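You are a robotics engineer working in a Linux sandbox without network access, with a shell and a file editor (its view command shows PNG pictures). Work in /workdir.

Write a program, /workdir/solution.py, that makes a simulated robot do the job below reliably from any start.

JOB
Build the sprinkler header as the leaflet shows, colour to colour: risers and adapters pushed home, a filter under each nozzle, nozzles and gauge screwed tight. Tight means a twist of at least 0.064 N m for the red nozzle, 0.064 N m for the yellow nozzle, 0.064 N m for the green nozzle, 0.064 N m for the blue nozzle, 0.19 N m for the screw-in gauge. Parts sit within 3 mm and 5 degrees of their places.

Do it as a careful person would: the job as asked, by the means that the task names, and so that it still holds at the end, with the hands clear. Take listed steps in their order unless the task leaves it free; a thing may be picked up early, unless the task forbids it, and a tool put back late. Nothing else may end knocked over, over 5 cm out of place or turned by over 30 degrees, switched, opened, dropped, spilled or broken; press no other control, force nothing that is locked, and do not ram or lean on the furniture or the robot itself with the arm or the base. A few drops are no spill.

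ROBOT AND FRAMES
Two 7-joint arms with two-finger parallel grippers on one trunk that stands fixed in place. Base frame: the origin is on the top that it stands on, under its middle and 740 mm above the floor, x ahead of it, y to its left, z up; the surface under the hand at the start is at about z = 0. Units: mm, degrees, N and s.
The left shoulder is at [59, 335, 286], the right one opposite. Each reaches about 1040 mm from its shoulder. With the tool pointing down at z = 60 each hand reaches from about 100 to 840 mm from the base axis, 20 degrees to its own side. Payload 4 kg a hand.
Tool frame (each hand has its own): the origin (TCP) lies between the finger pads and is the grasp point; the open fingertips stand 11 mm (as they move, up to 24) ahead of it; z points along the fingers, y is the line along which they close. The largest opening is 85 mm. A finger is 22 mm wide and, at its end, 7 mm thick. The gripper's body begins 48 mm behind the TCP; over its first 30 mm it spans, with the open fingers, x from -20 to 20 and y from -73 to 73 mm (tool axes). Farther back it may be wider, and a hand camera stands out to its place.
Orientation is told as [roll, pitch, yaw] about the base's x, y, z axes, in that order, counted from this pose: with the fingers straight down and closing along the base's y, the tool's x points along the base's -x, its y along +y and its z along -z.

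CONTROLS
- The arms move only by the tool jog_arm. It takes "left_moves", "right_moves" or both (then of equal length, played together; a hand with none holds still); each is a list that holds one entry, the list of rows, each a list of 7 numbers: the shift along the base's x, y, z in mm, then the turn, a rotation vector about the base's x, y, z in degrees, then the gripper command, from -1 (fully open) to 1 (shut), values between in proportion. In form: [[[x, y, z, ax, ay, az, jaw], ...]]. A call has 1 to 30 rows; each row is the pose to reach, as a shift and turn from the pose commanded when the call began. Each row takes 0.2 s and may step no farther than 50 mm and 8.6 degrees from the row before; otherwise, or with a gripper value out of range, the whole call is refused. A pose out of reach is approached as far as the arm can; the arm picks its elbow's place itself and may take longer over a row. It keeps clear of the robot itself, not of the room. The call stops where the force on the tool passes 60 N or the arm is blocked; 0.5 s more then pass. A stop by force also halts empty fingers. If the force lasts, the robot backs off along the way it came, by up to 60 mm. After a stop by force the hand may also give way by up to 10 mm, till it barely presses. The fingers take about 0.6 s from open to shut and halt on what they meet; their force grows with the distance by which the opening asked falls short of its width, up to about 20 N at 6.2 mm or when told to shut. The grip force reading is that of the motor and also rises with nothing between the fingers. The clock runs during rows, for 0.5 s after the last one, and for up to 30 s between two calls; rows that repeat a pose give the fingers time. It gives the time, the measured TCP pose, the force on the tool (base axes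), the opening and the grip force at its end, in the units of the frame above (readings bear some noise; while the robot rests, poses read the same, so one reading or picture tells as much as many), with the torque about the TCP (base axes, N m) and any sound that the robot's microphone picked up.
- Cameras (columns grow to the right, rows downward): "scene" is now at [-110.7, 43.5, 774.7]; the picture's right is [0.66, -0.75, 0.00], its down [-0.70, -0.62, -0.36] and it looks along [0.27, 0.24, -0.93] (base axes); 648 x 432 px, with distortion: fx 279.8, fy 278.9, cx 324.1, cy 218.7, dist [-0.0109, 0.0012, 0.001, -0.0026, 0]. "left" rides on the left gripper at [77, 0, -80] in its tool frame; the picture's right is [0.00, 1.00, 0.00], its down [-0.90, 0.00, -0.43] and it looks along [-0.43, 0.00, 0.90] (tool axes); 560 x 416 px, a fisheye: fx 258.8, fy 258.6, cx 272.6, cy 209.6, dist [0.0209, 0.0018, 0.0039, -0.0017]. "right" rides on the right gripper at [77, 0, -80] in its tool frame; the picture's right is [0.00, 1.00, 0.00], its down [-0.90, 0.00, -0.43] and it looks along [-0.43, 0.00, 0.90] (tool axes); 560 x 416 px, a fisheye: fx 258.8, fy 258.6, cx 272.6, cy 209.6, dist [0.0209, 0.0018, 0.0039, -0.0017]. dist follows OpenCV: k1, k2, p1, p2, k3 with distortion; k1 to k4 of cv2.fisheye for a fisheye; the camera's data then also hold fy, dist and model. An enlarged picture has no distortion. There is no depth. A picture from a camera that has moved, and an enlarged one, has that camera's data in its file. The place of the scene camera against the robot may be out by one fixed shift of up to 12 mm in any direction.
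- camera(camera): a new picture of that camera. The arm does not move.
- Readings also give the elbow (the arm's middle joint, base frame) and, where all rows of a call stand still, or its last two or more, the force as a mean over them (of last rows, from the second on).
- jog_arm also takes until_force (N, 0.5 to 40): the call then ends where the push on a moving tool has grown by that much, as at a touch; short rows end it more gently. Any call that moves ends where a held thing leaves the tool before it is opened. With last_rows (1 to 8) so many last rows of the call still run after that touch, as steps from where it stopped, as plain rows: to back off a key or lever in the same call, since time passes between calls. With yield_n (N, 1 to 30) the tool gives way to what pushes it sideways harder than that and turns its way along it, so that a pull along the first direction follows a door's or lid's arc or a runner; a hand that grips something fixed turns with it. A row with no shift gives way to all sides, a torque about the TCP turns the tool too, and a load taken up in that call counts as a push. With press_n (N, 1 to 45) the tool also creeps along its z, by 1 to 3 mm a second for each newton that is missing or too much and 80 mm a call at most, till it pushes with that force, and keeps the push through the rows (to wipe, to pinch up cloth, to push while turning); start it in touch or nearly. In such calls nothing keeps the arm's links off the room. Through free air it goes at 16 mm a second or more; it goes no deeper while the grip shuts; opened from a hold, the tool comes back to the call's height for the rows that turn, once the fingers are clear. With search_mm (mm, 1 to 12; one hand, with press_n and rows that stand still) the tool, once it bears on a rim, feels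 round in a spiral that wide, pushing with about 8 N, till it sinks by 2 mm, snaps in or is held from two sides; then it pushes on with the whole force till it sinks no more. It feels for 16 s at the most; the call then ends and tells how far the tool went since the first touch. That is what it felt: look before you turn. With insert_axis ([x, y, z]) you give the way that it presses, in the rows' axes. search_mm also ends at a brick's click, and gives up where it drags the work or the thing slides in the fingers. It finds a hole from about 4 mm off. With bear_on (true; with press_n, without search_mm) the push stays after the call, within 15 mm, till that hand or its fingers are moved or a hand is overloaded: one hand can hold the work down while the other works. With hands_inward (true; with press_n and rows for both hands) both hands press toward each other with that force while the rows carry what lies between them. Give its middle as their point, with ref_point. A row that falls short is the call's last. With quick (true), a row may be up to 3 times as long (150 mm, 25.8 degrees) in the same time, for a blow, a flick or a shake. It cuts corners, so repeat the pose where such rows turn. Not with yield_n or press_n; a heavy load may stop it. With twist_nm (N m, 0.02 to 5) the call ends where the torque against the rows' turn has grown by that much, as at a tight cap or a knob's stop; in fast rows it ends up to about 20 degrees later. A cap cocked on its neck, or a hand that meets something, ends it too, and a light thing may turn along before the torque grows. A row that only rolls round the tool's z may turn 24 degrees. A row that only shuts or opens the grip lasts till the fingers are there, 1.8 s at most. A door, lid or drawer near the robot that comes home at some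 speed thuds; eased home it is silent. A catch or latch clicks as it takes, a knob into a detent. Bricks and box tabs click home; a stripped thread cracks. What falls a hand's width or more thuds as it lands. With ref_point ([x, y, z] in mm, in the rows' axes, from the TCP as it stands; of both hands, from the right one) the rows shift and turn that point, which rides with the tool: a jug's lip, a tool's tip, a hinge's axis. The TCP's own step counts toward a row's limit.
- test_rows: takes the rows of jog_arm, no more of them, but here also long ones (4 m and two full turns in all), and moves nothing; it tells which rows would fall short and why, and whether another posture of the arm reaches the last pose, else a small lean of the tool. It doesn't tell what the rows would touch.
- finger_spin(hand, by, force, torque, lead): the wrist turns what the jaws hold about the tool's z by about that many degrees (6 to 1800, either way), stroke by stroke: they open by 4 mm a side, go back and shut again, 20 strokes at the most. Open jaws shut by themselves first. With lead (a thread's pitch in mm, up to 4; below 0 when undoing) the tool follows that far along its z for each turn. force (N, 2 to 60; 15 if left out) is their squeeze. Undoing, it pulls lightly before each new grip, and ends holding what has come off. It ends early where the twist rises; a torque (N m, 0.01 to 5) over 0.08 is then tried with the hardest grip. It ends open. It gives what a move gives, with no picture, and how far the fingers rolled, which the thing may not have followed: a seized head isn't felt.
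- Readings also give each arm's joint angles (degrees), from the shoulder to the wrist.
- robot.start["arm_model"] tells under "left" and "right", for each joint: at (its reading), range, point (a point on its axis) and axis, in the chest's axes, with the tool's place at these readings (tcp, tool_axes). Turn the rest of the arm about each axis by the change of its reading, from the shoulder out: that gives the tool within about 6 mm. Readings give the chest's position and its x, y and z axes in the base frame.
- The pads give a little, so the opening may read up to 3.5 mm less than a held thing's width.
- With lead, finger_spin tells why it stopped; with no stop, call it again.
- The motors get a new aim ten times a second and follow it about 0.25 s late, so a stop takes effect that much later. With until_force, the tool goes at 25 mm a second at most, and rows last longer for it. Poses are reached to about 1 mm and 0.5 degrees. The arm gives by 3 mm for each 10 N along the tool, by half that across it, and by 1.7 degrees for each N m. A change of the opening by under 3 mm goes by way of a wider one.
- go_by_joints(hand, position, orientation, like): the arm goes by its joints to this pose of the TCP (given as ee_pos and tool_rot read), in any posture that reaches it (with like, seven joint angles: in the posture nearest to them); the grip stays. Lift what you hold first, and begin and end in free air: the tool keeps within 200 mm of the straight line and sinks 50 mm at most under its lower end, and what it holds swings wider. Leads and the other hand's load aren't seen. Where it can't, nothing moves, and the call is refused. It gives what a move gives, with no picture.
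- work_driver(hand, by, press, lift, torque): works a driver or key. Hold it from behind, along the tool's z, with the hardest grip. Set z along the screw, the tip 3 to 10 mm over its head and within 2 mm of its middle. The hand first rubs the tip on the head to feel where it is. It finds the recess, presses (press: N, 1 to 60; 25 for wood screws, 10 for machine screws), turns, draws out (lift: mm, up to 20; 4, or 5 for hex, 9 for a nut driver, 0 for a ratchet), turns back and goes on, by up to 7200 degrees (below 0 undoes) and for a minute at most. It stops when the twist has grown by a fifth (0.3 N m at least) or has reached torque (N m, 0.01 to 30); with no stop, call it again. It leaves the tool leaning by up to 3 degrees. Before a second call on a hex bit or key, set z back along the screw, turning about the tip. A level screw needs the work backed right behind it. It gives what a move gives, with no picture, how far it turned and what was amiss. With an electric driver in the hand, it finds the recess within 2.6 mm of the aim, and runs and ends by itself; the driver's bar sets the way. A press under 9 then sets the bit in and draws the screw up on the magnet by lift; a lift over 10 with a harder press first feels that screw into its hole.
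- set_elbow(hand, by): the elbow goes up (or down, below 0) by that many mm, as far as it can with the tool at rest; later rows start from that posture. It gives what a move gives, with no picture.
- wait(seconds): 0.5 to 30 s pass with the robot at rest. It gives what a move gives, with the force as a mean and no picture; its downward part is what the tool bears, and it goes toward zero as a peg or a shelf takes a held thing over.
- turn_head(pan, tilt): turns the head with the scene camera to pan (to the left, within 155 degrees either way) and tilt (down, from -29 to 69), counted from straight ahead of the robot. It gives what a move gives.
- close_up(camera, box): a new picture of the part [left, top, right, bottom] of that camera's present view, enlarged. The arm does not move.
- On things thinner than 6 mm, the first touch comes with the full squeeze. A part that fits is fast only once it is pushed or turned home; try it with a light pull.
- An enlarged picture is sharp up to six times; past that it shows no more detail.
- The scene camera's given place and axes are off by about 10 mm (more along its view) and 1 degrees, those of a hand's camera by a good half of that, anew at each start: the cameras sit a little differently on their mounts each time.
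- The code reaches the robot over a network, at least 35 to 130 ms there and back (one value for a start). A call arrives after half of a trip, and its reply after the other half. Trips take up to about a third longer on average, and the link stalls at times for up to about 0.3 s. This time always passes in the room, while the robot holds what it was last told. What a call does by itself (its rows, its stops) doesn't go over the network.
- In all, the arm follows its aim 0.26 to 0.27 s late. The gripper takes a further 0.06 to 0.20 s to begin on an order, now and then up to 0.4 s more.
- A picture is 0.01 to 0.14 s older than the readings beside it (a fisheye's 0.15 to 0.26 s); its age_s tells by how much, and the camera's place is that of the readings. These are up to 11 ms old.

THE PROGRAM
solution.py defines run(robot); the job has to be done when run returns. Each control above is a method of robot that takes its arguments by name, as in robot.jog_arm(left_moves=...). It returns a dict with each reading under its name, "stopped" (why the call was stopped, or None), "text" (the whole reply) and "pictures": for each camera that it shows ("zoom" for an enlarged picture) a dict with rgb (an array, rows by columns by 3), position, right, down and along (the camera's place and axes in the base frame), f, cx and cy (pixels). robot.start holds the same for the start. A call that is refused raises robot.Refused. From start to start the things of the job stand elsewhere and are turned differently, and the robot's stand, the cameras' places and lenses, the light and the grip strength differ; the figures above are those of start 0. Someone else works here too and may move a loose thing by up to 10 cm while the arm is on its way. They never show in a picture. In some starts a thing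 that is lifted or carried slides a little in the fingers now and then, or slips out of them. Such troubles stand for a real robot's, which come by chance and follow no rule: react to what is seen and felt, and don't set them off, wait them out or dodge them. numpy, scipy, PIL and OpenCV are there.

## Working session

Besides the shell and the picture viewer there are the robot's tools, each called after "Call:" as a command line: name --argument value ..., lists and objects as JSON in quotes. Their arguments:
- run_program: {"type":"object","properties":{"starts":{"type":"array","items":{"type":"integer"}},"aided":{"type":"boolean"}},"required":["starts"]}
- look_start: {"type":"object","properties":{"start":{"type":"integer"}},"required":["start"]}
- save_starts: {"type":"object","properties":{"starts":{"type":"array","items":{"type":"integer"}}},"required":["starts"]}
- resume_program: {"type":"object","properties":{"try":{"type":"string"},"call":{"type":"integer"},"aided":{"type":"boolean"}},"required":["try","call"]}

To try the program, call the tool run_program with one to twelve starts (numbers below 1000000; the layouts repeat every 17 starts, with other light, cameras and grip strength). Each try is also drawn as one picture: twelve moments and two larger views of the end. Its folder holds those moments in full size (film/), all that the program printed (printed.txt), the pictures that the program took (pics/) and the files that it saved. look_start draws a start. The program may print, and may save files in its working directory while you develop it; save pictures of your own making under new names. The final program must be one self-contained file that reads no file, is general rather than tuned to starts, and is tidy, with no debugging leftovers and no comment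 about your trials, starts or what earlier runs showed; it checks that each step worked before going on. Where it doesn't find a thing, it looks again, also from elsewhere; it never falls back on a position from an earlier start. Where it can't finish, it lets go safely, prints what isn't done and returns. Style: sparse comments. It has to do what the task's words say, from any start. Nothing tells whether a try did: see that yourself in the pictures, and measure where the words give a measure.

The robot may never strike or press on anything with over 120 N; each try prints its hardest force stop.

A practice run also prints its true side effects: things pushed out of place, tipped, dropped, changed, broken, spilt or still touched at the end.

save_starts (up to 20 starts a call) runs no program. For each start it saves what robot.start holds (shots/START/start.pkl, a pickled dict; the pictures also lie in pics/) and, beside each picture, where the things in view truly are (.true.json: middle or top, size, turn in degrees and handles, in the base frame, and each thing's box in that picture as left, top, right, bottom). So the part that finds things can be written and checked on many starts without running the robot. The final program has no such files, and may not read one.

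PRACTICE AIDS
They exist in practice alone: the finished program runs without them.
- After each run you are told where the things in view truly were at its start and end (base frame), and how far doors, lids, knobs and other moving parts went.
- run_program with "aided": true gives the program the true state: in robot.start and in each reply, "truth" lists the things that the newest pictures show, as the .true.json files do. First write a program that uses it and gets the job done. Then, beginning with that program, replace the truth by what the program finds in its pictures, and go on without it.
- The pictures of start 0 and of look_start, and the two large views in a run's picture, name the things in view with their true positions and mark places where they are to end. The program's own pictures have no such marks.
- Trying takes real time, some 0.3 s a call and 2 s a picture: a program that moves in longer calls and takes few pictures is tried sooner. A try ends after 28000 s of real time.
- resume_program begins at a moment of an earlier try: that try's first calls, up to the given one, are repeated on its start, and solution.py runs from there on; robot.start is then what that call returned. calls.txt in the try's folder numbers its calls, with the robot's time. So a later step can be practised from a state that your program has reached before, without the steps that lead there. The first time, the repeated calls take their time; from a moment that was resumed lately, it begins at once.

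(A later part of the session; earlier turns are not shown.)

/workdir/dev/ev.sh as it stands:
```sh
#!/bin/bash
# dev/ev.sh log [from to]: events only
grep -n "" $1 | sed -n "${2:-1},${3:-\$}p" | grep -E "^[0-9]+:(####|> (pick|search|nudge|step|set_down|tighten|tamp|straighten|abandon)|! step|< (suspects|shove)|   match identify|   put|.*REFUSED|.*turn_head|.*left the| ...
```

```bash
cd /workdir; cat dev/src/25_parts.py; cat dev/tail.py dev/drops.py
```

```text
# ---------------------------------------------------------------- the parts

ORDER = ('red', 'yellow', 'green', 'blue')
RISER_LENGTH = dict(zip(ORDER, (65.0, 83.0, 101.0, 119.0)))
RACK_TOP = 30.0
LEAD = 1.5
YAWS, TILTS = np.arange(0, 360, 5), np.arange(-75, 76, 15)
DIRECTIONS = np.array([at_height(np.sqrt(1 - z * z) * heading(137.5 * i), z) for i, z in enumerate(np.linspace(-1, 1, 130))])


@dataclass(frozen=True)
class Kind:
    width: float  # between the fingers
    reach: float  # of the fingertips below its top
    overlap: float  # of its foot with what it is fitted to
    sure: float  # the least score of a true sighting
    push: float  # with which it is pressed home
    tilts: tuple  # at which it can rest
    racked: float = 0.0  # height of its foot in a rack
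    thread: float = 0.0  # how much of the overlap is screwed
    torque: float = 0.0
    snaps: bool = False


KINDS = {
    'gauge': Kind(42.8, 18.5, 9.5, 0.8, 5, (0, 54, 90, 180), racked=22.0, thread=8.5, torque=0.28),
    'riser': Kind(27.4, 27.5, 17.5, 0.45, 28, (0, 87.5), racked=10.0, snaps=True),
    'adapter': Kind(27.2, 28.5, 15.0, 0.7, 28, (0, 90, 180), snaps=True),
    'filter': Kind(13.7, 7.5, 21.0, 0.55, 5, (0, 85.5, 180), racked=12.0),
    'nozzle': Kind(24.4, 17.5, 18.0, 0.75, 22, (0, 90, 180), thread=4.8, torque=0.076),
}


def shape_of(name, colour):
    n = RISER_LENGTH.get(colour, 0)
    return {
        'gauge': Shape(((0, 11.5, 6.6, 'brass'), (11.5, 20.9, 7.7, 'brass'), (20.9, 35.6, 21.5, 'black'),
                        (35.6, 40, 21.6, 'grey')), ((40, 19.6, 1), (40.3, 1.6, -1))),
        'riser': Shape(((1.4, n - 28.1, 10.7, 'grey'), (n - 28.1, n - 15.7, 13.5, colour), (n - 15.7, n - 1, 7.9, None),
                        (n - 1, n, 6.8, None)), ((n, 4.9, -1),)),
        'adapter': Shape(((0, 21.2, 13.3, colour), (21.2, 38.6, 13.3, 'black'), (38.6, 47.4, 8.4, 'black'),
                          (47.4, 48, 7.7, 'black')), ((47, 5.5, -1),)),
        'filter': Shape(((1.2, 21.5, 5.0, None), (21.5, 29.3, 6.6, 'grey'), (29.3, 30, 5.9, 'grey'))),
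        'nozzle': Shape(((0, 19.9, 12.05, colour), (19.9, 23.4, 9, colour), (23.4, 24.1, 8.3, colour),
                         (24.1, 25.3, 1.9, None)), ((25.3, 1.9, 1),)),
    }[name]


def blobs(view, paint, z, least, most):
    """The middles of patches of a paint, taken to lie at height z, whose area in square mm is in range."""
    _, _, stats, pixels = cv2.connectedComponentsWithStats((view.paints[paint] > 0.5).astype(np.uint8))
    points = view.on_plane(pixels, z)
    areas = stats[:, cv2.CC_STAT_AREA] * (np.linalg.norm(points - view.eye, axis=1) / view.focal[0]) ** 2
    return points[1:][((areas > least) & (areas < most) & view.shows(points))[1:]]


@dataclass(eq=False)
class Part:
    name: str
    colour: str = None
    foot: np.ndarray = None
    axis: np.ndarray = field(default_factory=UP.copy)
    seen_from: float = np.inf  # how far off the camera was that gave its place
    lost: bool = True
    home: bool = False
    tight: bool = False
    turned: float = 0.0

    def __post_init__(self):
        self.kind, self.shape = KINDS[self.name], shape_of(self.name, self.colour)
        self.paints = {'gauge': ('black', 'grey'), 'filter': ('grey',)}.get(self.name, (self.colour,))
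        # how far from the foot its first paint is
        self.mark = next((low + high) / 2 for low, high, _, paint in self.shape.bands if paint == self.paints[0])

    def __str__(self):
        return f'{self.colour} {self.name}' if self.colour else self.name

    @property
    def top(self):
        return self.foot + self.shape.length * self.axis

    @property
    def middle(self):
        return (self.foot + self.top) / 2

    def mark_of(self, pose):
        return pose.foot + self.mark * pose.axis

    @property
    def tilt(self):
        return round(angle_between(self.axis, UP))

    @property
    def crown(self):
        return self.shape.above(self.shape.length - self.kind.reach - 1)

    def clearance(self, axis):
        """How high the foot is over a surface on which the part rests."""
        return max(0, *(radius * np.hypot(*axis[:2]) - z * axis[2] for z, radius in self.shape.rims))

    def laid(self, spot, bearing):
        """Its foot and axis when it lies on a spot of the bench."""
        axis = turn(bearing * UP) @ turn([0, min(self.kind.tilts, key=lambda tilt: abs(tilt - 90)), 0]) @ UP
        return at_height(spot - axis * self.shape.length / 2, self.clearance(axis)), axis

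    def ground(self, foot, axis):
        return RACK_TOP if foot[2] - self.clearance(axis) > 5 else 0.0

    def looks(self, foot, axis=UP):
        ground = self.ground(foot, axis)
        if axis[2] > 0.99 or abs(foot[2] - self.clearance(axis) - ground) < 1:
            shape = self.shape.above(ground - foot[2]) if axis[2] > 0.99 else self.shape
            return replace(shape, ground=('wood' if ground else 'bench', ground))
        return self.shape

    def blocks(self):
        slant = np.hypot(*self.axis[:2])
        ends = [(*(self.foot + np.outer(band[:2], self.axis)), band[2]) for band in self.shape.bands]
        return [(a, b, radius, max(a[2], b[2]) + radius * slant) for a, b, radius in ends]

    def spot(self, view, wanted):
        """All that may be this part as it is laid out, at places that are `wanted`."""
        z = self.kind.racked
        if self.colour:
            seeds = blobs(view, self.colour, z + self.mark, 25, 2500)
        else:
            area = np.pi * self.shape.radius ** 2
            seeds = blobs(view, 'white', z + self.shape.length, 0.3 * area, 3 * area)
        return [match(view, self.looks(z * UP), at_height(seed, z), 14) for seed in seeds if wanted(seed)]

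    def refine(self, view, foot, axis, reach):
        """The best match near a guess; a lying part is also swung round."""
        shape = self.looks(foot, axis)
        best = match(view, shape, foot, reach, axis)
        for angles in ((-12, -6, 6, 12), (-3, 3), (-1.5, 1.5)) if abs(axis[2]) < 0.99 else ():
            pivot = foot + self.mark * axis
            best = ranked([best] + [match(view, shape, pivot - self.mark * swung, reach, swung)
                                    for swung in turn(np.outer(angles, UP)) @ axis])[0]
            foot, axis, reach = best.foot, best.axis, 3
        return best

    def guesses(self, view, point, over_rack):
        """For each way in which the part may come to rest, a rough match with its mark in line with the point."""
        pixel, found = view.project(point), []
        for tilt, ground in itertools.product(self.kind.tilts, (0, RACK_TOP)):
            axes = turn(np.outer(range(0, 360 if tilt % 180 else 1, 15), UP)) @ turn([0, tilt, 0]) @ UP
            heights = [ground + self.clearance(axes[0])] + [self.kind.racked] * bool(ground and self.kind.racked and not tilt)
            for z in heights:
                mark = view.on_plane(pixel, z + self.mark * axes[0, 2])
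                if not ground or over_rack(mark) < 10:
                    feet = mark - self.mark * axes
                    found += ranked(match(view, self.looks(foot, axis), foot, 14, axis, rough=True)
                                    for foot, axis in zip(feet, axes))[:2]
        return ranked(found)

    def identify(self, view, point, over_rack):
        guesses = self.guesses(view, point, over_rack)
        return max((self.refine(view, guess.foot, guess.axis, 6) for guess in guesses[:3]),
                   key=lambda found: found.score + 0.4 * found.ring)

    def propped(self, views, point):
        """The best match in any pose, as where the part leans on something; its mark is in line with the point."""
        marks = [views[0].on_plane(views[0].project(point), z) for z in range(8, 100, 4)]
        paints = [lookup(view.paints[self.paints[0]], view.project(mark + 6 * DIRECTIONS[None])).mean()
                  for mark in marks for view in views[1:]]
        mark = marks[np.argmax(np.convolve(paints, [1, 2, 3, 2, 1], 'same'))]
        best = ranked(triangulate(views, self.shape, mark - self.mark * axis, axis, 14, rough=True)
                      for axis in DIRECTIONS)[0]
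        for step in (10, 6, 3, 1.5):
            mark, frame = self.mark_of(best), frame_along(best.axis)
            axes = turn(square_grid(step, step) @ frame.T[:2]) @ best.axis
            best = ranked(triangulate(views, self.shape, mark - self.mark * axis, axis, step + 1, rough=step > 3)
                          for axis in axes)[0]
        return best

    def suspects(self, view, wanted, over_rack):
        """Places at which the view may show this part, in whatever way it rests; the likeliest first."""
        area = self.shape.radius ** 2
        seeds = [seed for paint in self.paints
                 for seed in blobs(view, paint, self.shape.radius, 0.3 * area, 14 * area) if wanted(seed)]
        seeds.sort(key=lambda seed: angle_between(seed - view.eye, view.axes[:, 2]))
        found = ranked(self.guesses(view, seed, over_rack)[0] for seed in seeds[:10])
        return [self.mark_of(each) for each in found if self.colour or each.score > 0.25]


FINGERTIP, HALF_PAD, SPARE_OPENING = 23.5, 11.0, 14.0
PAD = np.array([[x, 0.0, z] for x in range(-10, 11) for z in range(4, 23)])


@dataclass
class Hold:
    """A part's foot and axis in the tool frame; the pads have it `along` that axis, where it has this width."""
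    part: Part
    foot: np.ndarray
    axis: np.ndarray
    along: float
    width: float

    @classmethod
    def by_top(cls, part, lean, offset=0.0):
        across, _, axis = tool_axes(0, lean)
        along = part.shape.length - part.kind.reach + np.abs(axis) @ [HALF_PAD, 0, 7]
        return cls(part, (FINGERTIP - 7) * UP - along * axis + offset * across, axis,
                   min(along, part.shape.length - 4), part.kind.width)

    @classmethod
    def off_ground(cls, part, axis, along, width, tilt, side=0.5):
        """As deep between the fingers as the ground allows when the part lies and the tool has this tilt.

        The `side` of the pads goes from 0 to 1.
        """
        lying = part.laid(0 * UP, 0)[1] if part.tilt == 180 else part.axis
        heights = (PAD - FINGERTIP * UP) @ tool_axes(0, tilt)[2] + HALF_PAD * abs(np.sin(np.radians(tilt)))
        wanted = part.clearance(lying) + along * lying[2] - 3.0
        misses = np.abs(heights - wanted)
        points = PAD[misses < misses.min() + 0.5]
        return cls(part, points[round(side * (len(points) - 1))] - along * axis, axis, along, width)

    @property
    def lean(self):
        return np.degrees(np.arctan2(self.axis[0], -self.axis[2]))

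    @property
    def endwise(self):
        return abs(self.axis[1]) > 0.7

    @property
    def pinch(self):
        return self.foot + self.along * self.axis

    @property
    def centred(self):
        return abs(self.lean) < 2.5 and abs(self.pinch[0]) < 1.2

    @property
    def sound(self):
        """Whether the pads have enough of the part, and no more of the hand meets it."""
        along, radius = np.array([(z, band[2]) for band in self.part.shape.bands for z in np.arange(*band[:2])]).T
        x, _, z = (self.foot + np.outer(along, self.axis)).T
        between = (np.abs(x) < HALF_PAD) & (z < FINGERTIP - 1) & (2 * radius > self.width - 1.5)
        fouling = (np.abs(x) < 26) & (z < FINGERTIP + 8) & (2 * radius > self.width + 1.5)
        return self.endwise or between.sum() >= 5 and not fouling.any() and z.min() > -34

    def serves(self, axis):
        """Whether the part can be given this axis with the fingers pointing no higher than level."""
        return axis[2] < 0.99 or not self.endwise and abs(self.lean) < 92

    def fits(self, gap):
        return abs(gap - self.width) < 3.5

    def slid(self, drop, lean):
        """The hold after the part has slid along the fingers and swivelled between them."""
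        spin = turn([0, -lean, 0])
        return replace(self, foot=self.pinch + spin @ (self.foot - self.pinch) + drop * UP, axis=spin @ self.axis)

    def poses(self, foot, axis):
        """The tool's positions and axes that have the part on this foot with this axis; the fingers close level."""
        tilt, bearing = angle_between(axis, UP), bearing_of(axis)
        if self.endwise:
            axes = tool_axes(bearing - 90 * np.sign(self.axis[1]), TILTS)
        elif abs(axis[2]) > 0.99:
            axes = tool_axes(YAWS, self.lean + tilt)
        else:
            axes = tool_axes(bearing + np.array([0, 180]), self.lean + np.array([tilt, -tilt]))
        return foot + self.along * axis - axes @ self.pinch, axes

    def outline(self):
        points = np.vstack([circle_points(*rim)[0][::5] for rim in self.part.shape.rims])
        return self.foot + points @ frame_along(self.axis).T

    def seen(self, view, position, axes, shape, reach):
        """How well the picture shows the part near where it is held, and the hold that it shows."""
        found = match(view, shape, position + axes @ self.foot, reach, axes @ self.axis, axes[:, 2], axes[:, 1])
        return found, replace(self, foot=(found.foot - position) @ axes)

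    def follow(self, view, position, axes):
        """Like `seen`, but the part may have slid and swivelled."""
        def trial(hold, reach):
            found, hold = hold.seen(view, position, axes, self.part.shape, reach)
            across, _, drop = np.abs(hold.pinch - self.pinch)
            moved = 0.03 * across + 0.015 * drop + 0.004 * abs(hold.lean - self.lean)
            return found.edge + 0.3 * found.ring - moved, found, hold

        best = trial(self, 3)
        for drops, leans, reach in (((0, 3, 6, 10), range(-24, 25, 6), 3), ((-2, 0, 2), (-4, -2, 0, 2, 4), 2),
                                    ((-1, 0, 1), (-1, 0, 1), 1), ((-0.5, 0, 0.5), (-0.4, 0, 0.4), 0.5)):
            best = max([best] + [trial(best[2].slid(*change), reach) for change in itertools.product(drops, leans)],
                       key=lambda item: item[0])
        return best[1:]


def top_holds(part):
    for lean, offset in itertools.product((0, 4, -4, 10, -10, 20, -20, 30, -30, 45, -45, 60, -60), (0, 6, -6)):
        yield 15 * bool(lean) + tilt_cost(lean) + 3 * abs(offset), Hold.by_top(part, lean, offset)


def fallen_holds(part):
    shape = part.shape
    places = [(along, 2 * radius) for low, high, radius, _ in shape.bands if high - low > 7
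              for along in np.linspace(low + 3.5, high - 1.7, min(int((high - low) / 6) + 1, 4))]
    for tilt, way in itertools.product(TILTS, (1, -1)):
        axis = tool_axes(0, tilt - way * angle_between(part.axis, UP))[2]
        for along, width in places:
            cost = tilt_cost(tilt) + 40 * abs(along / shape.length - 0.65) + 2 * (2 * shape.radius - width)
            yield cost, Hold.off_ground(part, axis, along, width, tilt - np.copysign(90, tilt) * (part.tilt == 180))
        for side in (0.5, 0, 1) if shape.length < 70 and abs(part.axis[2]) < 0.1 else ():
            hold = Hold.off_ground(part, way * heading(90), shape.length / 2, shape.length, tilt, side)
            yield tilt_cost(tilt) + 30 + 50 * abs(side - 0.5), hold


def tilt_cost(tilt):
    return 0.6 * np.abs(tilt) + 0.006 * tilt ** 2


def grasps(part):
    """(cost, hold, spare opening of the fingers) of the ways to take a part, the cheapest first."""
    holds = [(cost, hold) for cost, hold in (fallen_holds if part.tilt else top_holds)(part) if hold.sound]
    return sorted(((cost + extra, hold, spare) for cost, hold in holds
                   for extra, spare in ((0, SPARE_OPENING), (35, SPARE_OPENING / 2))), key=lambda grasp: grasp[0])




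# ---- dev logging
import resource, pickle, time, sys, traceback
np.set_printoptions(precision=1, suppress=True, linewidth=250)
_log = open('log.txt', 'w'); _shots = []; _J = {}
def say(*a): print(*a, file=_log, flush=True)
def _f(x):
    if isinstance(x, Match): return f'M({x.foot} ax{np.round(x.axis,2).tolist()} e{x.edge:.2f} p{x.paint:.2f} r{x.ring:.2f} s{x.score:.2f})'
    if isinstance(x, Plan): return f'Plan({x.cost:.0f} {x.arm.side} {x.hold.part} lean{x.hold.lean:.0f}{"E" * int(x.hold.endwise)} sp{x.spare:.0f} f{x.hold.foot} at{x.position} to{x.target[0]} ax{np.round(x.target[1], 2).tolist()})'
    if isinstance(x, Arm): return x.side
    if isinstance(x, Hold): return f'Hold({x.foot} lean{x.lean:.1f})'
    if isinstance(x, (list, tuple)): return '[' + ' '.join(map(_f, x[:5])) + ']' if len(x) < 6 else f'<{len(x)}>'
    if isinstance(x, View): return 'V'
    if isinstance(x, np.ndarray) and x.ndim > 1: return 'R'
    if isinstance(x, float): return f'{x:.2f}'
    return str(x)
def _wrap(cls, name, enter=True):
    if not hasattr(cls, name): return
    fn = getattr(cls, name)
    def w(self, *a, **k):
        if enter: say(f'> {name}', *map(_f, a), f'cpu{time.process_time():.0f} rss{resource.getrusage(0).ru_maxrss // 1024}')
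        try: r = fn(self, *a, **k)
        except Trouble as e: say(f'! {name}: {e}'); raise
        except ValueError: say('! ERROR', traceback.format_exc()); raise
        if r is not None: say(f'< {name}', _f(r))
        return r
    setattr(cls, name, w)
for _n in 'survey search pick check_hold hover lower set_down fit tighten screw step park tamp seen_on recover nudge straighten prepare locate abandon'.split(): _wrap(Job, _n)
for _n in 'shove_needed find_manifold'.split(): _wrap(Job, _n, False)
_match = match
def match(view, *a, **k):
    m = _match(view, *a, **k)
    if sys._getframe(1).f_code.co_name not in ('spot', '<listcomp>', 'calibrate', 'gone', 'seen', 'refine', '<genexpr>', 'triangulate', 'guesses'): say('   match', _f(m))
    return m
_travel = Space.travel
def _tr(self, *a):
    try: _travel(self, *a)
    except NoWay as e: say('! travel', e, a[0], self.arm.goal); raise
Space.travel = _tr
for _n in ('follow',): _wrap(Hold, _n, False)
_wrap(Part, 'suspects', False)
def _from(cls, name, callers):
    fn = getattr(cls, name)
    def w(self, *a, **k):
        r = fn(self, *a, **k)
        if sys._getframe(1).f_code.co_name in callers: say('   match', name, _f(r))
        return r
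    setattr(cls, name, w)
_from(Part, 'refine', ('locate',)); _from(Part, 'identify', ('find', 'locate', 'second_look')); _from(Part, 'propped', ('second_look',))
_seen = Hold.seen
def _s(self, *a):
    r = _seen(self, *a)
    if sys._getframe(1).f_code.co_name == 'pick': say('   seen', _f(self), '->', _f(r))
    return r
Hold.seen = _s
_put = Bench.put
def _pt(self, part, foot, axis, *a):
    if part.lost or np.linalg.norm(foot - part.foot) > 4: say('   put', part, foot, np.round(axis, 2).tolist(), '' if part.lost else f'from {part.foot}')
    return _put(self, part, foot, axis, *a)
Bench.put = _pt
_cu = Rig.close_up
def _close_up(self, camera, whole, point, radius):
    v = _cu(self, camera, whole, point, radius)
    arm = [a for a in self.arms if a.side == camera]
    _shots.append(dict(n=self.robot.n, caller=sys._getframe(2).f_code.co_name, pic={k: x for k, x in self.robot.last['pictures']['zoom'].items() if k != 'rgb'}, mount=whole.mount, fix=whole.fix, point=point,
                       pose=arm and (arm[0].position, arm[0].axes), hold=arm and arm[0].load and (arm[0].load.foot, arm[0].load.axis), part=_J.get('part'), truth=self.robot.last.get('truth')))
    return v
Rig.close_up = _close_up
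_pick = Job.pick
def _p(self, plan): _J['part'] = (plan.hold.part.name, plan.hold.part.colour); return _pick(self, plan)
Job.pick = _p
_search = Job.search
def _se(self, part): _J['part'] = (part.name, part.colour); return _search(self, part)
Job.search = _se
class _Robot:
    def __init__(s, r): s.r = r; s.start = r.start; s.Refused = r.Refused; s.n = 0; s.side = 'left'
    def __getattr__(s, name):
        def call(**k):
            s.n += 1
            try: r = s.last = getattr(s.r, name)(**k)
            except s.Refused as e: say(f'  {s.n} {name} REFUSED {e}', *[np.array(k[x]) for x in ('position', 'orientation', 'like') if x in k]); raise
            if name == 'turn_head': say(f'  {s.n} turn_head', k, r.get('stopped')); return r
            if name in ('camera', 'close_up'):
                t = ''
                if r.get('truth') and _J.get('part'):
                    nm, col = _J['part']
                    T = r['truth']; T = T['things'] if isinstance(T, dict) else T
                    t = [{k: v for k, v in x.items() if k in ('centre', 'tilt', 'turn', 'yaw')}.values() for x in T if nm in x['name'] and (not col or col in x['name'])]
                say(f'  {s.n} {name} {k["camera"]}', [list(v) for v in t] or ''); return r
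            for w in ('heard', 'fingers rolled'):
                if w + ':' in r['text'] and w not in r: say('NOKEY', w, list(r))
            h = s.side = k.get('hand') or ('left' if 'left_moves' in k else 'right' if 'right_moves' in k else s.side)
            rows = k.get(h + '_moves'); o = {a: b for a, b in k.items() if 'moves' not in a and a not in ('hand', 'like', 'position', 'orientation')}
            extra = [l for l in r['text'].split('\n') if any(w in l for w in ('heard', 'rolled', 'went since', 'reach', 'left the', 'slid'))]
            say(f'  {s.n} t{r["time"]:.0f} {h[0]} {name[:4]}', np.array(rows[0][-1]) if rows else '', o or '', '->', np.array(r[h + '_ee_pos']), np.array(r[h + '_tool_rot']).round(), 'F', np.array(r[h + '_ft_force']), 'gap', r[h + '_finger_gap'],
                'q', np.array(r[h + '_joint angles']).round().astype(int) if name != 'jog_arm' else '', (r['stopped'] or '')[:110], extra or '')
            return r
        return call
_run = run
def run(robot):
    try: _run(_Robot(robot))
    except Exception: say(traceback.format_exc()); print(traceback.format_exc()[-600:])
    pickle.dump(_shots, open('shots.pkl', 'wb'))


# ---- dev: forced drops, no screwing
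_rng = {}
_hover = Job.hover
def _hv(self, arm, target, entry=0.0, outlet=None):
    rng = _rng.setdefault('r', np.random.default_rng(int(abs(self.rig.robot.start['head pan, tilt'][0]) * 10) + SALT))
    part = arm.load.part
    if outlet is not None and not getattr(part, 'dropped', 0):
        part.dropped = 1
        if rng.random() < (0.8 if part.name == 'gauge' else 0.42):
            mode = rng.random()
            if mode < 0.45:
                arm.move(arm.aim[0] + rng.uniform(20, 130) * UP)
            else:
                spot = at_height(part.foot + rng.uniform(0.15, 0.9) * (target[0] - part.foot) + rng.normal(0, 12, 3), 0)
                spot[2] = max(self.bench.tops) + rng.uniform(25, 70)
                pose = self.place_pose(arm, arm.load, (spot, UP), self.bench.blocks())
                if pose: self.go(arm, *pose[1:3], self.bench.blocks())
            say('#### DROP', part, arm.foot)
            arm.opening = arm.gap + 30
            arm.jog([np.r_[rng.normal(0, 3, 3), 0, 0, 0]] * 3)
            arm.grip(0)
            raise Trouble('forced drop')
    return _hover(self, arm, target, entry, outlet)
Job.hover = _hv
Job.screw = lambda *a: None
Job.straighten = lambda *a: None
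def _ti(self, part, outlet): part.home = True
Job.tighten = _ti
def _build(self):
    bad = []
    if self.persist(self.survey):
        for step in STEPS:
            if not KINDS[step[0]].racked: self.persist(self.clear_way, *step, tries=4)
        for step in STEPS:
            if self.rig.state['time'] > TMAX: break
            if step[2] not in [b[2] for b in bad] and not self.persist(self.step, *step, tries=5):
                bad.append(step); say('#### FAILED', step)
                if not self.persist(self.empty_hands): self.persist(self.abandon)
    self.persist(self.withdraw)
    return bad
Job.build = _build
SALT, TMAX = 1, 1900
```

```bash
cd /workdir; cat dev/ev2.sh dev/offline.py; sed -n 760,790p runs/028_start4/log.txt | cut -c1-220; echo ....; sed -n 440,462p runs/028_start12/log.txt | cut -c1-220
```

```text
#!/bin/bash
/workdir/dev/ev.sh "$@" | grep -vE "suspects|shove_needed|> step|^[0-9]+: put.*\[0.0, 0.0, 1.0\] $|identify.* s0\.[0-3]" | sed -E 's/ cpu[0-9]+//; s/stopped (in row [0-9]+ )?\((left|right) hand\): //; s/; the commanded.*//'
exec(open('/workdir/dev/data.py').read())
import time
class Mock:
    def __init__(s,n): s.start=pickle.load(open(f'/workdir/shots/{n}/start.pkl','rb'))
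    def camera(s,camera): return s.start
def world(n):
    j=Job.__new__(Job); j.reserve=2.; j.dice=np.random.default_rng(0); j.rig=Rig(Mock(n)); b=j.bench=Bench(np.array([250. if M[n][0]<272 else 300.,80 if n==13 else round((M[n][1]-80)/50)*50+80,0.]),90.,j.rig.posts); b.depths[:]=110
    fs=[np.array(x[1]) for x in LAY[n] if x[0]=='fs']; k=0
    for p in b.loose:
        if p.name=='gauge':
            c=np.mean(fs,0); a=[x[2] for x in LAY[n] if x[0]=='fs'][0]; f=c+76.6*heading(a+90)
        elif p.name=='filter': f=fs[k]; k+=1
        elif n==8 and p.name=='riser' and p.colour in('red','green'): f=[158,412] if p.colour=='red' else [168,471]
        else: f=[np.array(x[1]) for x in LAY[n] if x[0]==p.colour[0]+p.name[0]][0]
        b.put(p,at_height(f,p.kind.racked),UP)
    for a in j.rig.arms:
        y=min(b.middle[1]+530,700) if a.side=='left' else min(b.middle[1]-450,-520)
        q=[a.solve(np.array([280,y,400.]),tool_axes(w)) for w in (180,)][0][0]; a.rest=q; a.parked=True
        j.rig.state[a.side+'_joint angles']=q
    return j
def desc(pl):
    h=pl.hold; t=angle_between(pl.axes[:,2],-UP)
    return f'{pl.arm.side[0]}'+('E' if h.endwise else f'{h.lean:+.0f}' if abs(h.lean)>1 else '')+('t' if pl.spare<10 else '')+(f'({pl.cost:.0f})' if pl.cost>70 else '')
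def fake(j,out):
    """moves happen by magic, but the route is checked"""
    def pick(pl): out.append(desc(pl)); j._p=pl
    def set_down(arm,t):
        pl=j._p; p=pl.hold.part; p.foot,p.axis=t; out[-1]+='>'+('L' if p.tilt else 'S')+str((p.middle-j.bench.middle)[:2].round().astype(int))
    j.pick,j.set_down=pick,set_down
    def th(pan): j.rig.pan=pan; out.append(f'pan{pan:.0f}')
    j.rig.turn_head=th; j.go=lambda *a: None; j.search=lambda p: setattr(p,'lost',False); nudge=j.nudge
    def nd(p):
        for a in j.rig.arms:
            a.aim=(np.zeros(3),np.eye(3)); a.grip=a.move=a.trim=lambda *x,**k: None; a.press=lambda *x: True
            def jog(rows,a=a,**k):
                d=rows[-1][:3]; along=(d@p.axis)*at_height(p.axis,0); p.foot=p.foot+along+(d-along)/2; out.append(f'N{a.side[0]}{d[:2].round()}')
            a.jog=jog
        return nudge(p)
    j.nudge=nd
def why(j,p,top=6):
    import collections
    b=j.bench; B=b.blocks(p); C=collections.Counter(); rows=[]
    for (cost,hold,spare),arm in itertools.product(grasps(p),j.rig.arms):
        P,A=hold.poses(p.foot,p.axis); S=Space(arm,B); q,m=arm.solve(P,A); m=np.minimum(m,arm.solve(P+70*UP,A)[1]); pts=hand_points(hold.width+spare)
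        for i in range(0,len(P),1 if len(P)<20 else 2):
            if (P[i]+pts@A[i].T)[:,2].min()<2.1: C['floor']+=1; continue
            be=S.bench_room(P[i],A[i],pts,2,0)
            if be<-6: C['bench']+=1; continue
            if m[i]<-15: C['ik']+=1; continue
            ro=S.robot_room(q[i],P[i],A[i],pts)
            rows.append((min(be-1.5,m[i]-2,ro-10),arm.side[0],'E' if hold.endwise else round(hold.lean),round(hold.along),spare,'tilt',round(angle_between(A[i][:,2],-UP)),'bench',round(be,1),'ik',round(m[i]),'robot',round(ro),q[i].round().astype(int)))
    print(dict(C),len(rows),'ok',sum(r[0]>0 for r in rows))
    for r in sorted(rows,key=lambda r:-r[0])[:top]: print('   ',*r[1:])

if os.environ.get('V'):
    _plan=Job.plan
    def plan(self,part,targets,*a,**k):
        t=time.time(); r=_plan(self,part,targets,*a,**k)
        if len(targets)>1: print('    plan',len(targets),r and desc(r),round(time.time()-t),flush=True)
        return r
    Job.plan=plan
def plot(j,p,path='/tmp/m.png'):
    im=np.full((700,1400,3),255,np.uint8); c=p.middle
    def P(x): return (int(700-(x[1]-c[1])*2),int(350-(x[0]-c[0])*2))
    B=j.bench.blocks(p)
    for a,b,r,t in zip(*B.outlines,B.tops): cv2.line(im,P(a),P(b),(200,200,200) if t<55 else (120,120,120),int(r*4))
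    for a,b,r,t in p.blocks(): cv2.line(im,P(a),P(b),(0,0,255),int(r*4))
    for a in j.rig.arms: cv2.circle(im,P(a.shoulder),92,(255,0,0),2)
    cv2.circle(im,P([0,0]),96,(255,0,0),2)
    return im
> fit right 4 cpu237 rss478
  483 t830 r jog_ [ 0.   0.  47.5  0.   0.   0.   1. ]  -> [223.5 403.1 118.7] [   0.   10. -125.] F [ 0.4 -0.7  0.7] gap 26.4 q   
#### DROP blue adapter [225.2 405.7  73.8]
  484 t831 r jog_ [ 1.8  0.8 -0.7  0.   0.   0.  -0.3]  -> [225.2 404.3 117.3] [   0.   10. -125.] F [0.1 0.5 0.6] gap 56.5 q   
  485 t832 r jog_ [0. 0. 0. 0. 0. 0. 1.]  -> [225.3 404.3 117.5] [   0.   10. -125.] F [ 0.4 -0.2  0.3] gap 0.0 q   
! fit: forced drop
! step: forced drop
> recover cpu237 rss478
  486 t833 r jog_ [0.  0.  0.  0.  0.  0.  0.7]  -> [225.3 404.3 117.4] [   0.   10. -125.] F [0.4 0.1 0.1] gap 14.0 q   
> step adapter blue 4 cpu237 rss478
> prepare blue adapter 4 cpu237 rss478
> search blue adapter cpu237 rss478
! travel no clear way for the right arm [234.5 376.9 202. ] [72.8 55.2  0.  39.3 -8.3 72.9 33.8]
! travel no clear way for the right arm [246.4 332.4 187.8] [ 66.2  41.9   0.   75.3 -27.9  42.1  56.3]
! travel no clear way for the right arm [248.1 330.6 186.8] [  68.9   45.7    0.    63.2  -14.2   55.5 -137.5]
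! travel no clear way for the right arm [226.4 329.9 187.8] [ 71.8  38.4   0.   82.2 -17.2  31.8  30.7]
> park right <<run_path>.Blocks object at 0x7fab9c922040> cpu242 rss478
! travel no clear way for the right arm [ 320. -520.  400.] [ -36.2    1.     0.    88.4    0.    90.5 -103.8]
! park: no clear way for the right arm
> park right <<run_path>.Blocks object at 0x7fab9c922040> cpu243 rss478
! travel no clear way for the right arm [ 320. -520.  400.] [ -36.2    1.     0.    88.4    0.    90.5 -103.8]
! park: no clear way for the right arm
> park right <<run_path>.Blocks object at 0x7fab9c922040> cpu245 rss478
! travel no clear way for the right arm [ 320. -520.  400.] [ -36.2    1.     0.    88.4    0.    90.5 -103.8]
! park: no clear way for the right arm
> park right <<run_path>.Blocks object at 0x7fab9c922040> cpu246 rss478
! travel no clear way for the right arm [ 320. -520.  400.] [ -36.2    1.     0.    88.4    0.    90.5 -103.8]
! park: no clear way for the right arm
! travel no clear way for the right arm [238.8 325.5 202. ] [74.7 44.8  0.  60.7 -0.1 59.6  0.3]
! travel no clear way for the right arm [268.8 332.9 202. ] [ 66.4  55.8   0.   38.  -14.1  80.8  70.3]
! travel no clear way for the right arm [226.9 281.  187.8] [74.6 32.3  0.  93.9 -0.4 23.8  0.7]
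....
  286 t678 r jog_ [ 0.  0. 25.  0.  0.  0.  1.]  -> [333.5 330.5  55.6] [  0.   0. -36.] F [ 0.  -0.1 -0.8] gap 42.4 q   
> set_down right [[ 20.1 200.    0. ] [0. 0. 1.]] cpu302 rss427
> hover right [[ 20.1 200.    0. ] [0. 0. 1.]] 0.00 None cpu302 rss427
  287 t680 r jog_ [ 0.  0. 40.  0.  0.  0.  1.]  -> [333.9 331.5  79.6] [  0.   0. -36.] F [-0.4  0.9  2.6] gap 0.3 q  stopped in row 2 (right hand): the held thing left the tool; the commanded pose is now the measured o
! hover: the right arm stopped on its way (stopped in row 2 (right hand): the held thing left the tool; the commanded pose is now the measured one)
! set_down: the right arm stopped on its way (stopped in row 2 (right hand): the held thing left the tool; the commanded pose is now the measured one)
! prepare: the right arm stopped on its way (stopped in row 2 (right hand): the held thing left the tool; the commanded pose is now the measured one)
! step: the right arm stopped on its way (stopped in row 2 (right hand): the held thing left the tool; the commanded pose is now the measured one)
> recover cpu302 rss427
  288 t681 r jog_ [0.  0.  0.  0.  0.  0.  0.7]  -> [332.9 329.5  76.4] [ -0.   0. -36.] F [-0.2 -0.2  0.2] gap 14.0 q   
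> step gauge None 0 cpu302 rss427
> prepare gauge 0 cpu302 rss427
> search gauge cpu302 rss427
! travel no clear way for the right arm [364.6 285.2 201.9] [ 58.8  49.5   0.   51.2 -11.5  69.2  49.3]
! travel no clear way for the right arm [348.4 284.9 201.9] [63.5 45.   0.  60.2 -3.4 60.1 12.8]
! travel no clear way for the right arm [309.1 303.1 198.1] [ 72.3  53.4   0.   42.9   8.6  78.5 121.3]
! travel no clear way for the right arm [334.3 292.8 201.9] [ 69.   45.9   0.   58.4   6.8  62.1 -26.4]
> park right <<run_path>.Blocks object at 0x7f90e9aad6a0> cpu308 rss427
! travel no clear way for the right arm [ 320. -520.  400.] [-36.1   1.    0.   88.4  -0.   90.5 -23.9]
! park: no clear way for the right arm
> park right <<run_path>.Blocks object at 0x7f90e9aad6a0> cpu309 rss427
! travel no clear way for the right arm [ 320. -520.  400.] [-36.1   1.    0.   88.4  -0.   90.5 -23.9]
! park: no clear way for the right arm
```

```bash
cd /workdir; grep -h -B1 "REFUSED" runs/02[3-8]*/log.txt | cut -c1-330 | head -90; grep -c REFUSED runs/02[3-8]*/log.txt | grep -v ":0"
```

```text
  332 t1157 r jog_ [  0.   0. 200.   0.   0.   0.   1.]  -> [ 91.8 148.7 254.6] [  0. -15. 118.] F [-0.2  0.  -0.7] gap 26.8 q   
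  333 go_by_joints REFUSED it found no way there; nothing moved
--
  363 t1223 r jog_ [  0.   0. 100.   0.   0.   0.   1.]  -> [ 76.   99.7 155.1] [   0.  -15. -120.] F [0.  0.6 0.1] gap 26.8 q   
  364 go_by_joints REFUSED it found no way there; nothing moved
--
  655 t1922 r jog_ [ 0.  0. 60.  0.  0.  0.  1.]  -> [144.2  82.5 113.7] [ -0. -30. 150.] F [ 0.5 -0.4 -0.6] gap 27.2 q   
  656 go_by_joints REFUSED it found no way there; nothing moved
--
  681 t1987 r jog_ [  0.   0. 280.   0.   0.   0.   1.]  -> [119.8  88.  334.1] [  0. -15. 180.] F [-0.1 -0.1 -0.9] gap 27.1 q   
  682 go_by_joints REFUSED it found no way there; nothing moved
--
  652 t1297 r jog_ [  0.   0. 120.   0.   0.   0.   1.]  -> [149.7 430.1 173.4] [  0.  45. -50.] F [ 0.4  0.7 -0.3] gap 27.6 q   
  653 go_by_joints REFUSED it found no way there; nothing moved
--
> hover right [[110.1 569.5   0. ] [0. 0. 1.]] 0.00 None cpu559 rss472
  654 go_by_joints REFUSED it found no way there; nothing moved
--
  655 t1303 r jog_ [ 0.  0. 73.  0.  0.  0.  1.]  -> [151.2 431.1 246. ] [  0.  45. -50.] F [ 1.  -0.2 -0.4] gap 27.6 q   
  656 go_by_joints REFUSED it found no way there; nothing moved
--
  685 t1366 r jog_ [ 0.  0. 60.  0.  0.  0.  1.]  -> [135.1 458.  112.9] [  0. -45. 121.] F [ 0.4 -0.1  0. ] gap 27.0 q   
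  686 go_by_joints REFUSED it found no way there; nothing moved
--
> hover right [[150.1 509.5   0. ] [0. 0. 1.]] 0.00 None cpu583 rss472
  687 go_by_joints REFUSED it found no way there; nothing moved
--
> hover right [[ 90.1 529.5   0. ] [0. 0. 1.]] 0.00 None cpu584 rss472
  688 go_by_joints REFUSED it found no way there; nothing moved
--
  689 t1370 r jog_ [ 0.   0.  14.7  0.   0.   0.   1. ]  -> [136.2 458.5 127.5] [  0. -45. 121.] F [-0.8  0.7 -0.6] gap 27.0 q   
  690 go_by_joints REFUSED it found no way there; nothing moved
--
> park left <<run_path>.Blocks object at 0x7f1d3ab941a0> cpu1760 rss472
  951 go_by_joints REFUSED it found no way there; nothing moved
--
  114 t224 r jog_ [  0.   0. 100.   0.   0.   0.   1.]  -> [354.4 111.  154.8] [ -0. -30. 100.] F [ 0.5  0.4 -0.7] gap 42.7 q   
  115 go_by_joints REFUSED it found no way there; nothing moved
--
> hover right [[ 58.8 208.8  21.6] [-0.9  0.5  0. ]] 0.00 None cpu172 rss429
  116 go_by_joints REFUSED it found no way there; nothing moved
--
> hover right [[ 58.8 208.8  21.6] [-0.9  0.5  0. ]] 0.00 None cpu173 rss429
  117 go_by_joints REFUSED it found no way there; nothing moved
--
> hover right [[ 58.8 208.8  21.6] [-0.9  0.5  0. ]] 0.00 None cpu208 rss429
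  118 go_by_joints REFUSED it found no way there; nothing moved
--
> hover right [[ 58.8 208.8  21.6] [-0.9  0.5  0. ]] 0.00 None cpu208 rss429
  119 go_by_joints REFUSED it found no way there; nothing moved
--
  641 t1522 l jog_ [  0.   0. 220.   0.   0.   0.   1.]  -> [   4.  -183.9  273.7] [  -0.  -15. -163.] F [ 0.5  0.8 -0.6] gap 13.5 q   
  642 go_by_joints REFUSED it found no way there; nothing moved
--
  813 t1694 r jog_ [  0.   0. 220.   0.   0.   0.   1.]  -> [348.5 170.4 277.2] [   0.  -20. -180.] F [ 0.1 -0.7  0.7] gap 24.4 q   
  814 go_by_joints REFUSED it found no way there; nothing moved [295.1 192.9 286.2] [ -0.  -20.2 -30. ] [76.1 41.8  0.  52.5 19.4 91.5 73.4]
! travel the right arm cannot go there (it found no way there; nothing moved) [295.1 192.9 286.2] [76.1 41.8  0.  52.5 19.4 91.5 73.4]
  815 go_by_joints REFUSED it found no way there; nothing moved [294.2 189.9 286.2] [  0.  -20.2   0. ] [76.3 32.7  0.  68.9 20.4 74.4 98.9]
! travel the right arm cannot go there (it found no way there; nothing moved) [294.2 189.9 286.2] [76.3 32.7  0.  68.9 20.4 74.4 98.9]
  816 go_by_joints REFUSED it found no way there; nothing moved [294.7 187.3 286.2] [  0.  -20.2  25. ] [ 73.8  26.7   0.   79.   17.1  61.8 124.8]
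--
  305 t554 l jog_ [ 0.  0. 80.  0.  0.  0.  1.]  -> [240.4 438.8 133.7] [   0.  -15. -147.] F [ 0.1 -0.2 -1.1] gap 21.2 q   
  306 go_by_joints REFUSED it found no way there; nothing moved [398.6 621.7 133.7] [  0.   72.6 130. ] [-74.   61.    0.   86.1 -52.4  92.3 153.2]
--
  307 t555 l jog_ [0.  0.  4.1 0.  0.  0.  1. ]  -> [240.5 438.8 137. ] [   0.  -15. -147.] F [-0.9  0.   0.6] gap 21.2 q   
  308 go_by_joints REFUSED it found no way there; nothing moved [400.8 623.5 137.8] [ -0.   72.6 120. ] [-70.6  64.1   0.   75.5 -47.4 100.1 150. ]
! travel the left arm cannot go there (it found no way there; nothing moved) [400.8 623.5  97.8] [-70.6  68.5   0.   74.1 -47.   98.  152.3]
  309 go_by_joints REFUSED it found no way there; nothing moved [396.7 619.5 117.8] [  0.   72.6 140. ] [-77.   59.8   0.   96.1 -58.6  84.5 158.6]
--
  310 t557 l jog_ [ 0.  0. 40.  0.  0.  0.  1.]  -> [239.5 439.1 177.7] [   0.  -15. -147.] F [0.  0.  0.4] gap 21.2 q   
  311 go_by_joints REFUSED it found no way there; nothing moved [226.4 712.1 177.8] [-0.  72.6  5. ] [ -41.5   63.4    0.    67.1   38.1  112.9 -150.5]
--
  262 t560 l jog_ [ 0.  0. 60.  0.  0.  0.  1.]  -> [107.9 654.2 114.3] [  0. -30. 180.] F [ 0.4 -0.6  0.1] gap 42.7 q   
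  263 go_by_joints REFUSED it found no way there; nothing moved [149.  689.5 113.9] [-0. 60. -0.] [ -45.2   53.8    0.    94.1   38.1   84.4 -157.7]
--
> hover left [[240.1 669.8  21.6] [-1.  0.  0.]] 0.00 None cpu229 rss519
  264 go_by_joints REFUSED it found no way there; nothing moved [229.  669.5 109.8] [-0. 60. -0.] [ -37.8   57.9    0.    83.3   32.1   92.2 -157.4]
--
> hover left [[160.1 689.8  21.6] [-1.  0.  0.]] 0.00 None cpu230 rss519
  265 go_by_joints REFUSED it found no way there; nothing moved [149.  689.5 109.8] [-0. 60. -0.] [ -45.2   54.2    0.    94.    38.2   84.  -158. ]
--
> hover left [[240.1 669.8  21.6] [-1.  0.  0.]] 0.00 None cpu231 rss519
  266 go_by_joints REFUSED it found no way there; nothing moved [229.  669.5 109.8] [-0. 60. -0.] [ -37.8   57.9    0.    83.3   32.1   92.2 -157.4]
--
  802 t1815 l jog_ [ 0.   0.  56.6  0.   0.   0.   0.1]  -> [ 12.5 204.8 244.6] [ -0. -20. 105.] F [-0.3 -0.3  0.6] gap 38.4 q   
  803 go_by_joints REFUSED it found no way there; nothing moved [ -88.5 -270.1  243.5] [  0.  45. 150.] [ 124.6   46.1    0.    65.4   46.1   78.1 -108.6]
! travel the left arm cannot go there (it found no way there; nothing moved) [ -88.5 -270.1  163.5] [ 124.6   51.4    0.    70.5   48.2   71.  -116.5]
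  804 go_by_joints REFUSED it found no way there; nothing moved [ -99.9 -298.6  243.5] [  0.  45. 165.] [ 123.    61.2    0.    33.7   42.9   99.1 -106.3]
--
  805 t1862 l jog_ [ 0.   0.  16.2  0.   0.   0.   0.1]  -> [ 12.7 204.3 260.5] [ -0. -20. 105.] F [-0.2 -0.4 -0.5] gap 38.4 q   
runs/023_start0/log.txt:4
runs/023_start4/log.txt:8
runs/023_start8/log.txt:6
runs/025_start22/log.txt:3
runs/028_start0/log.txt:4
runs/028_start10/log.txt:7
runs/028_start12/log.txt:3
runs/028_start16/log.txt:3
runs/028_start2/log.txt:12
runs/028_start5/log.txt:3
```

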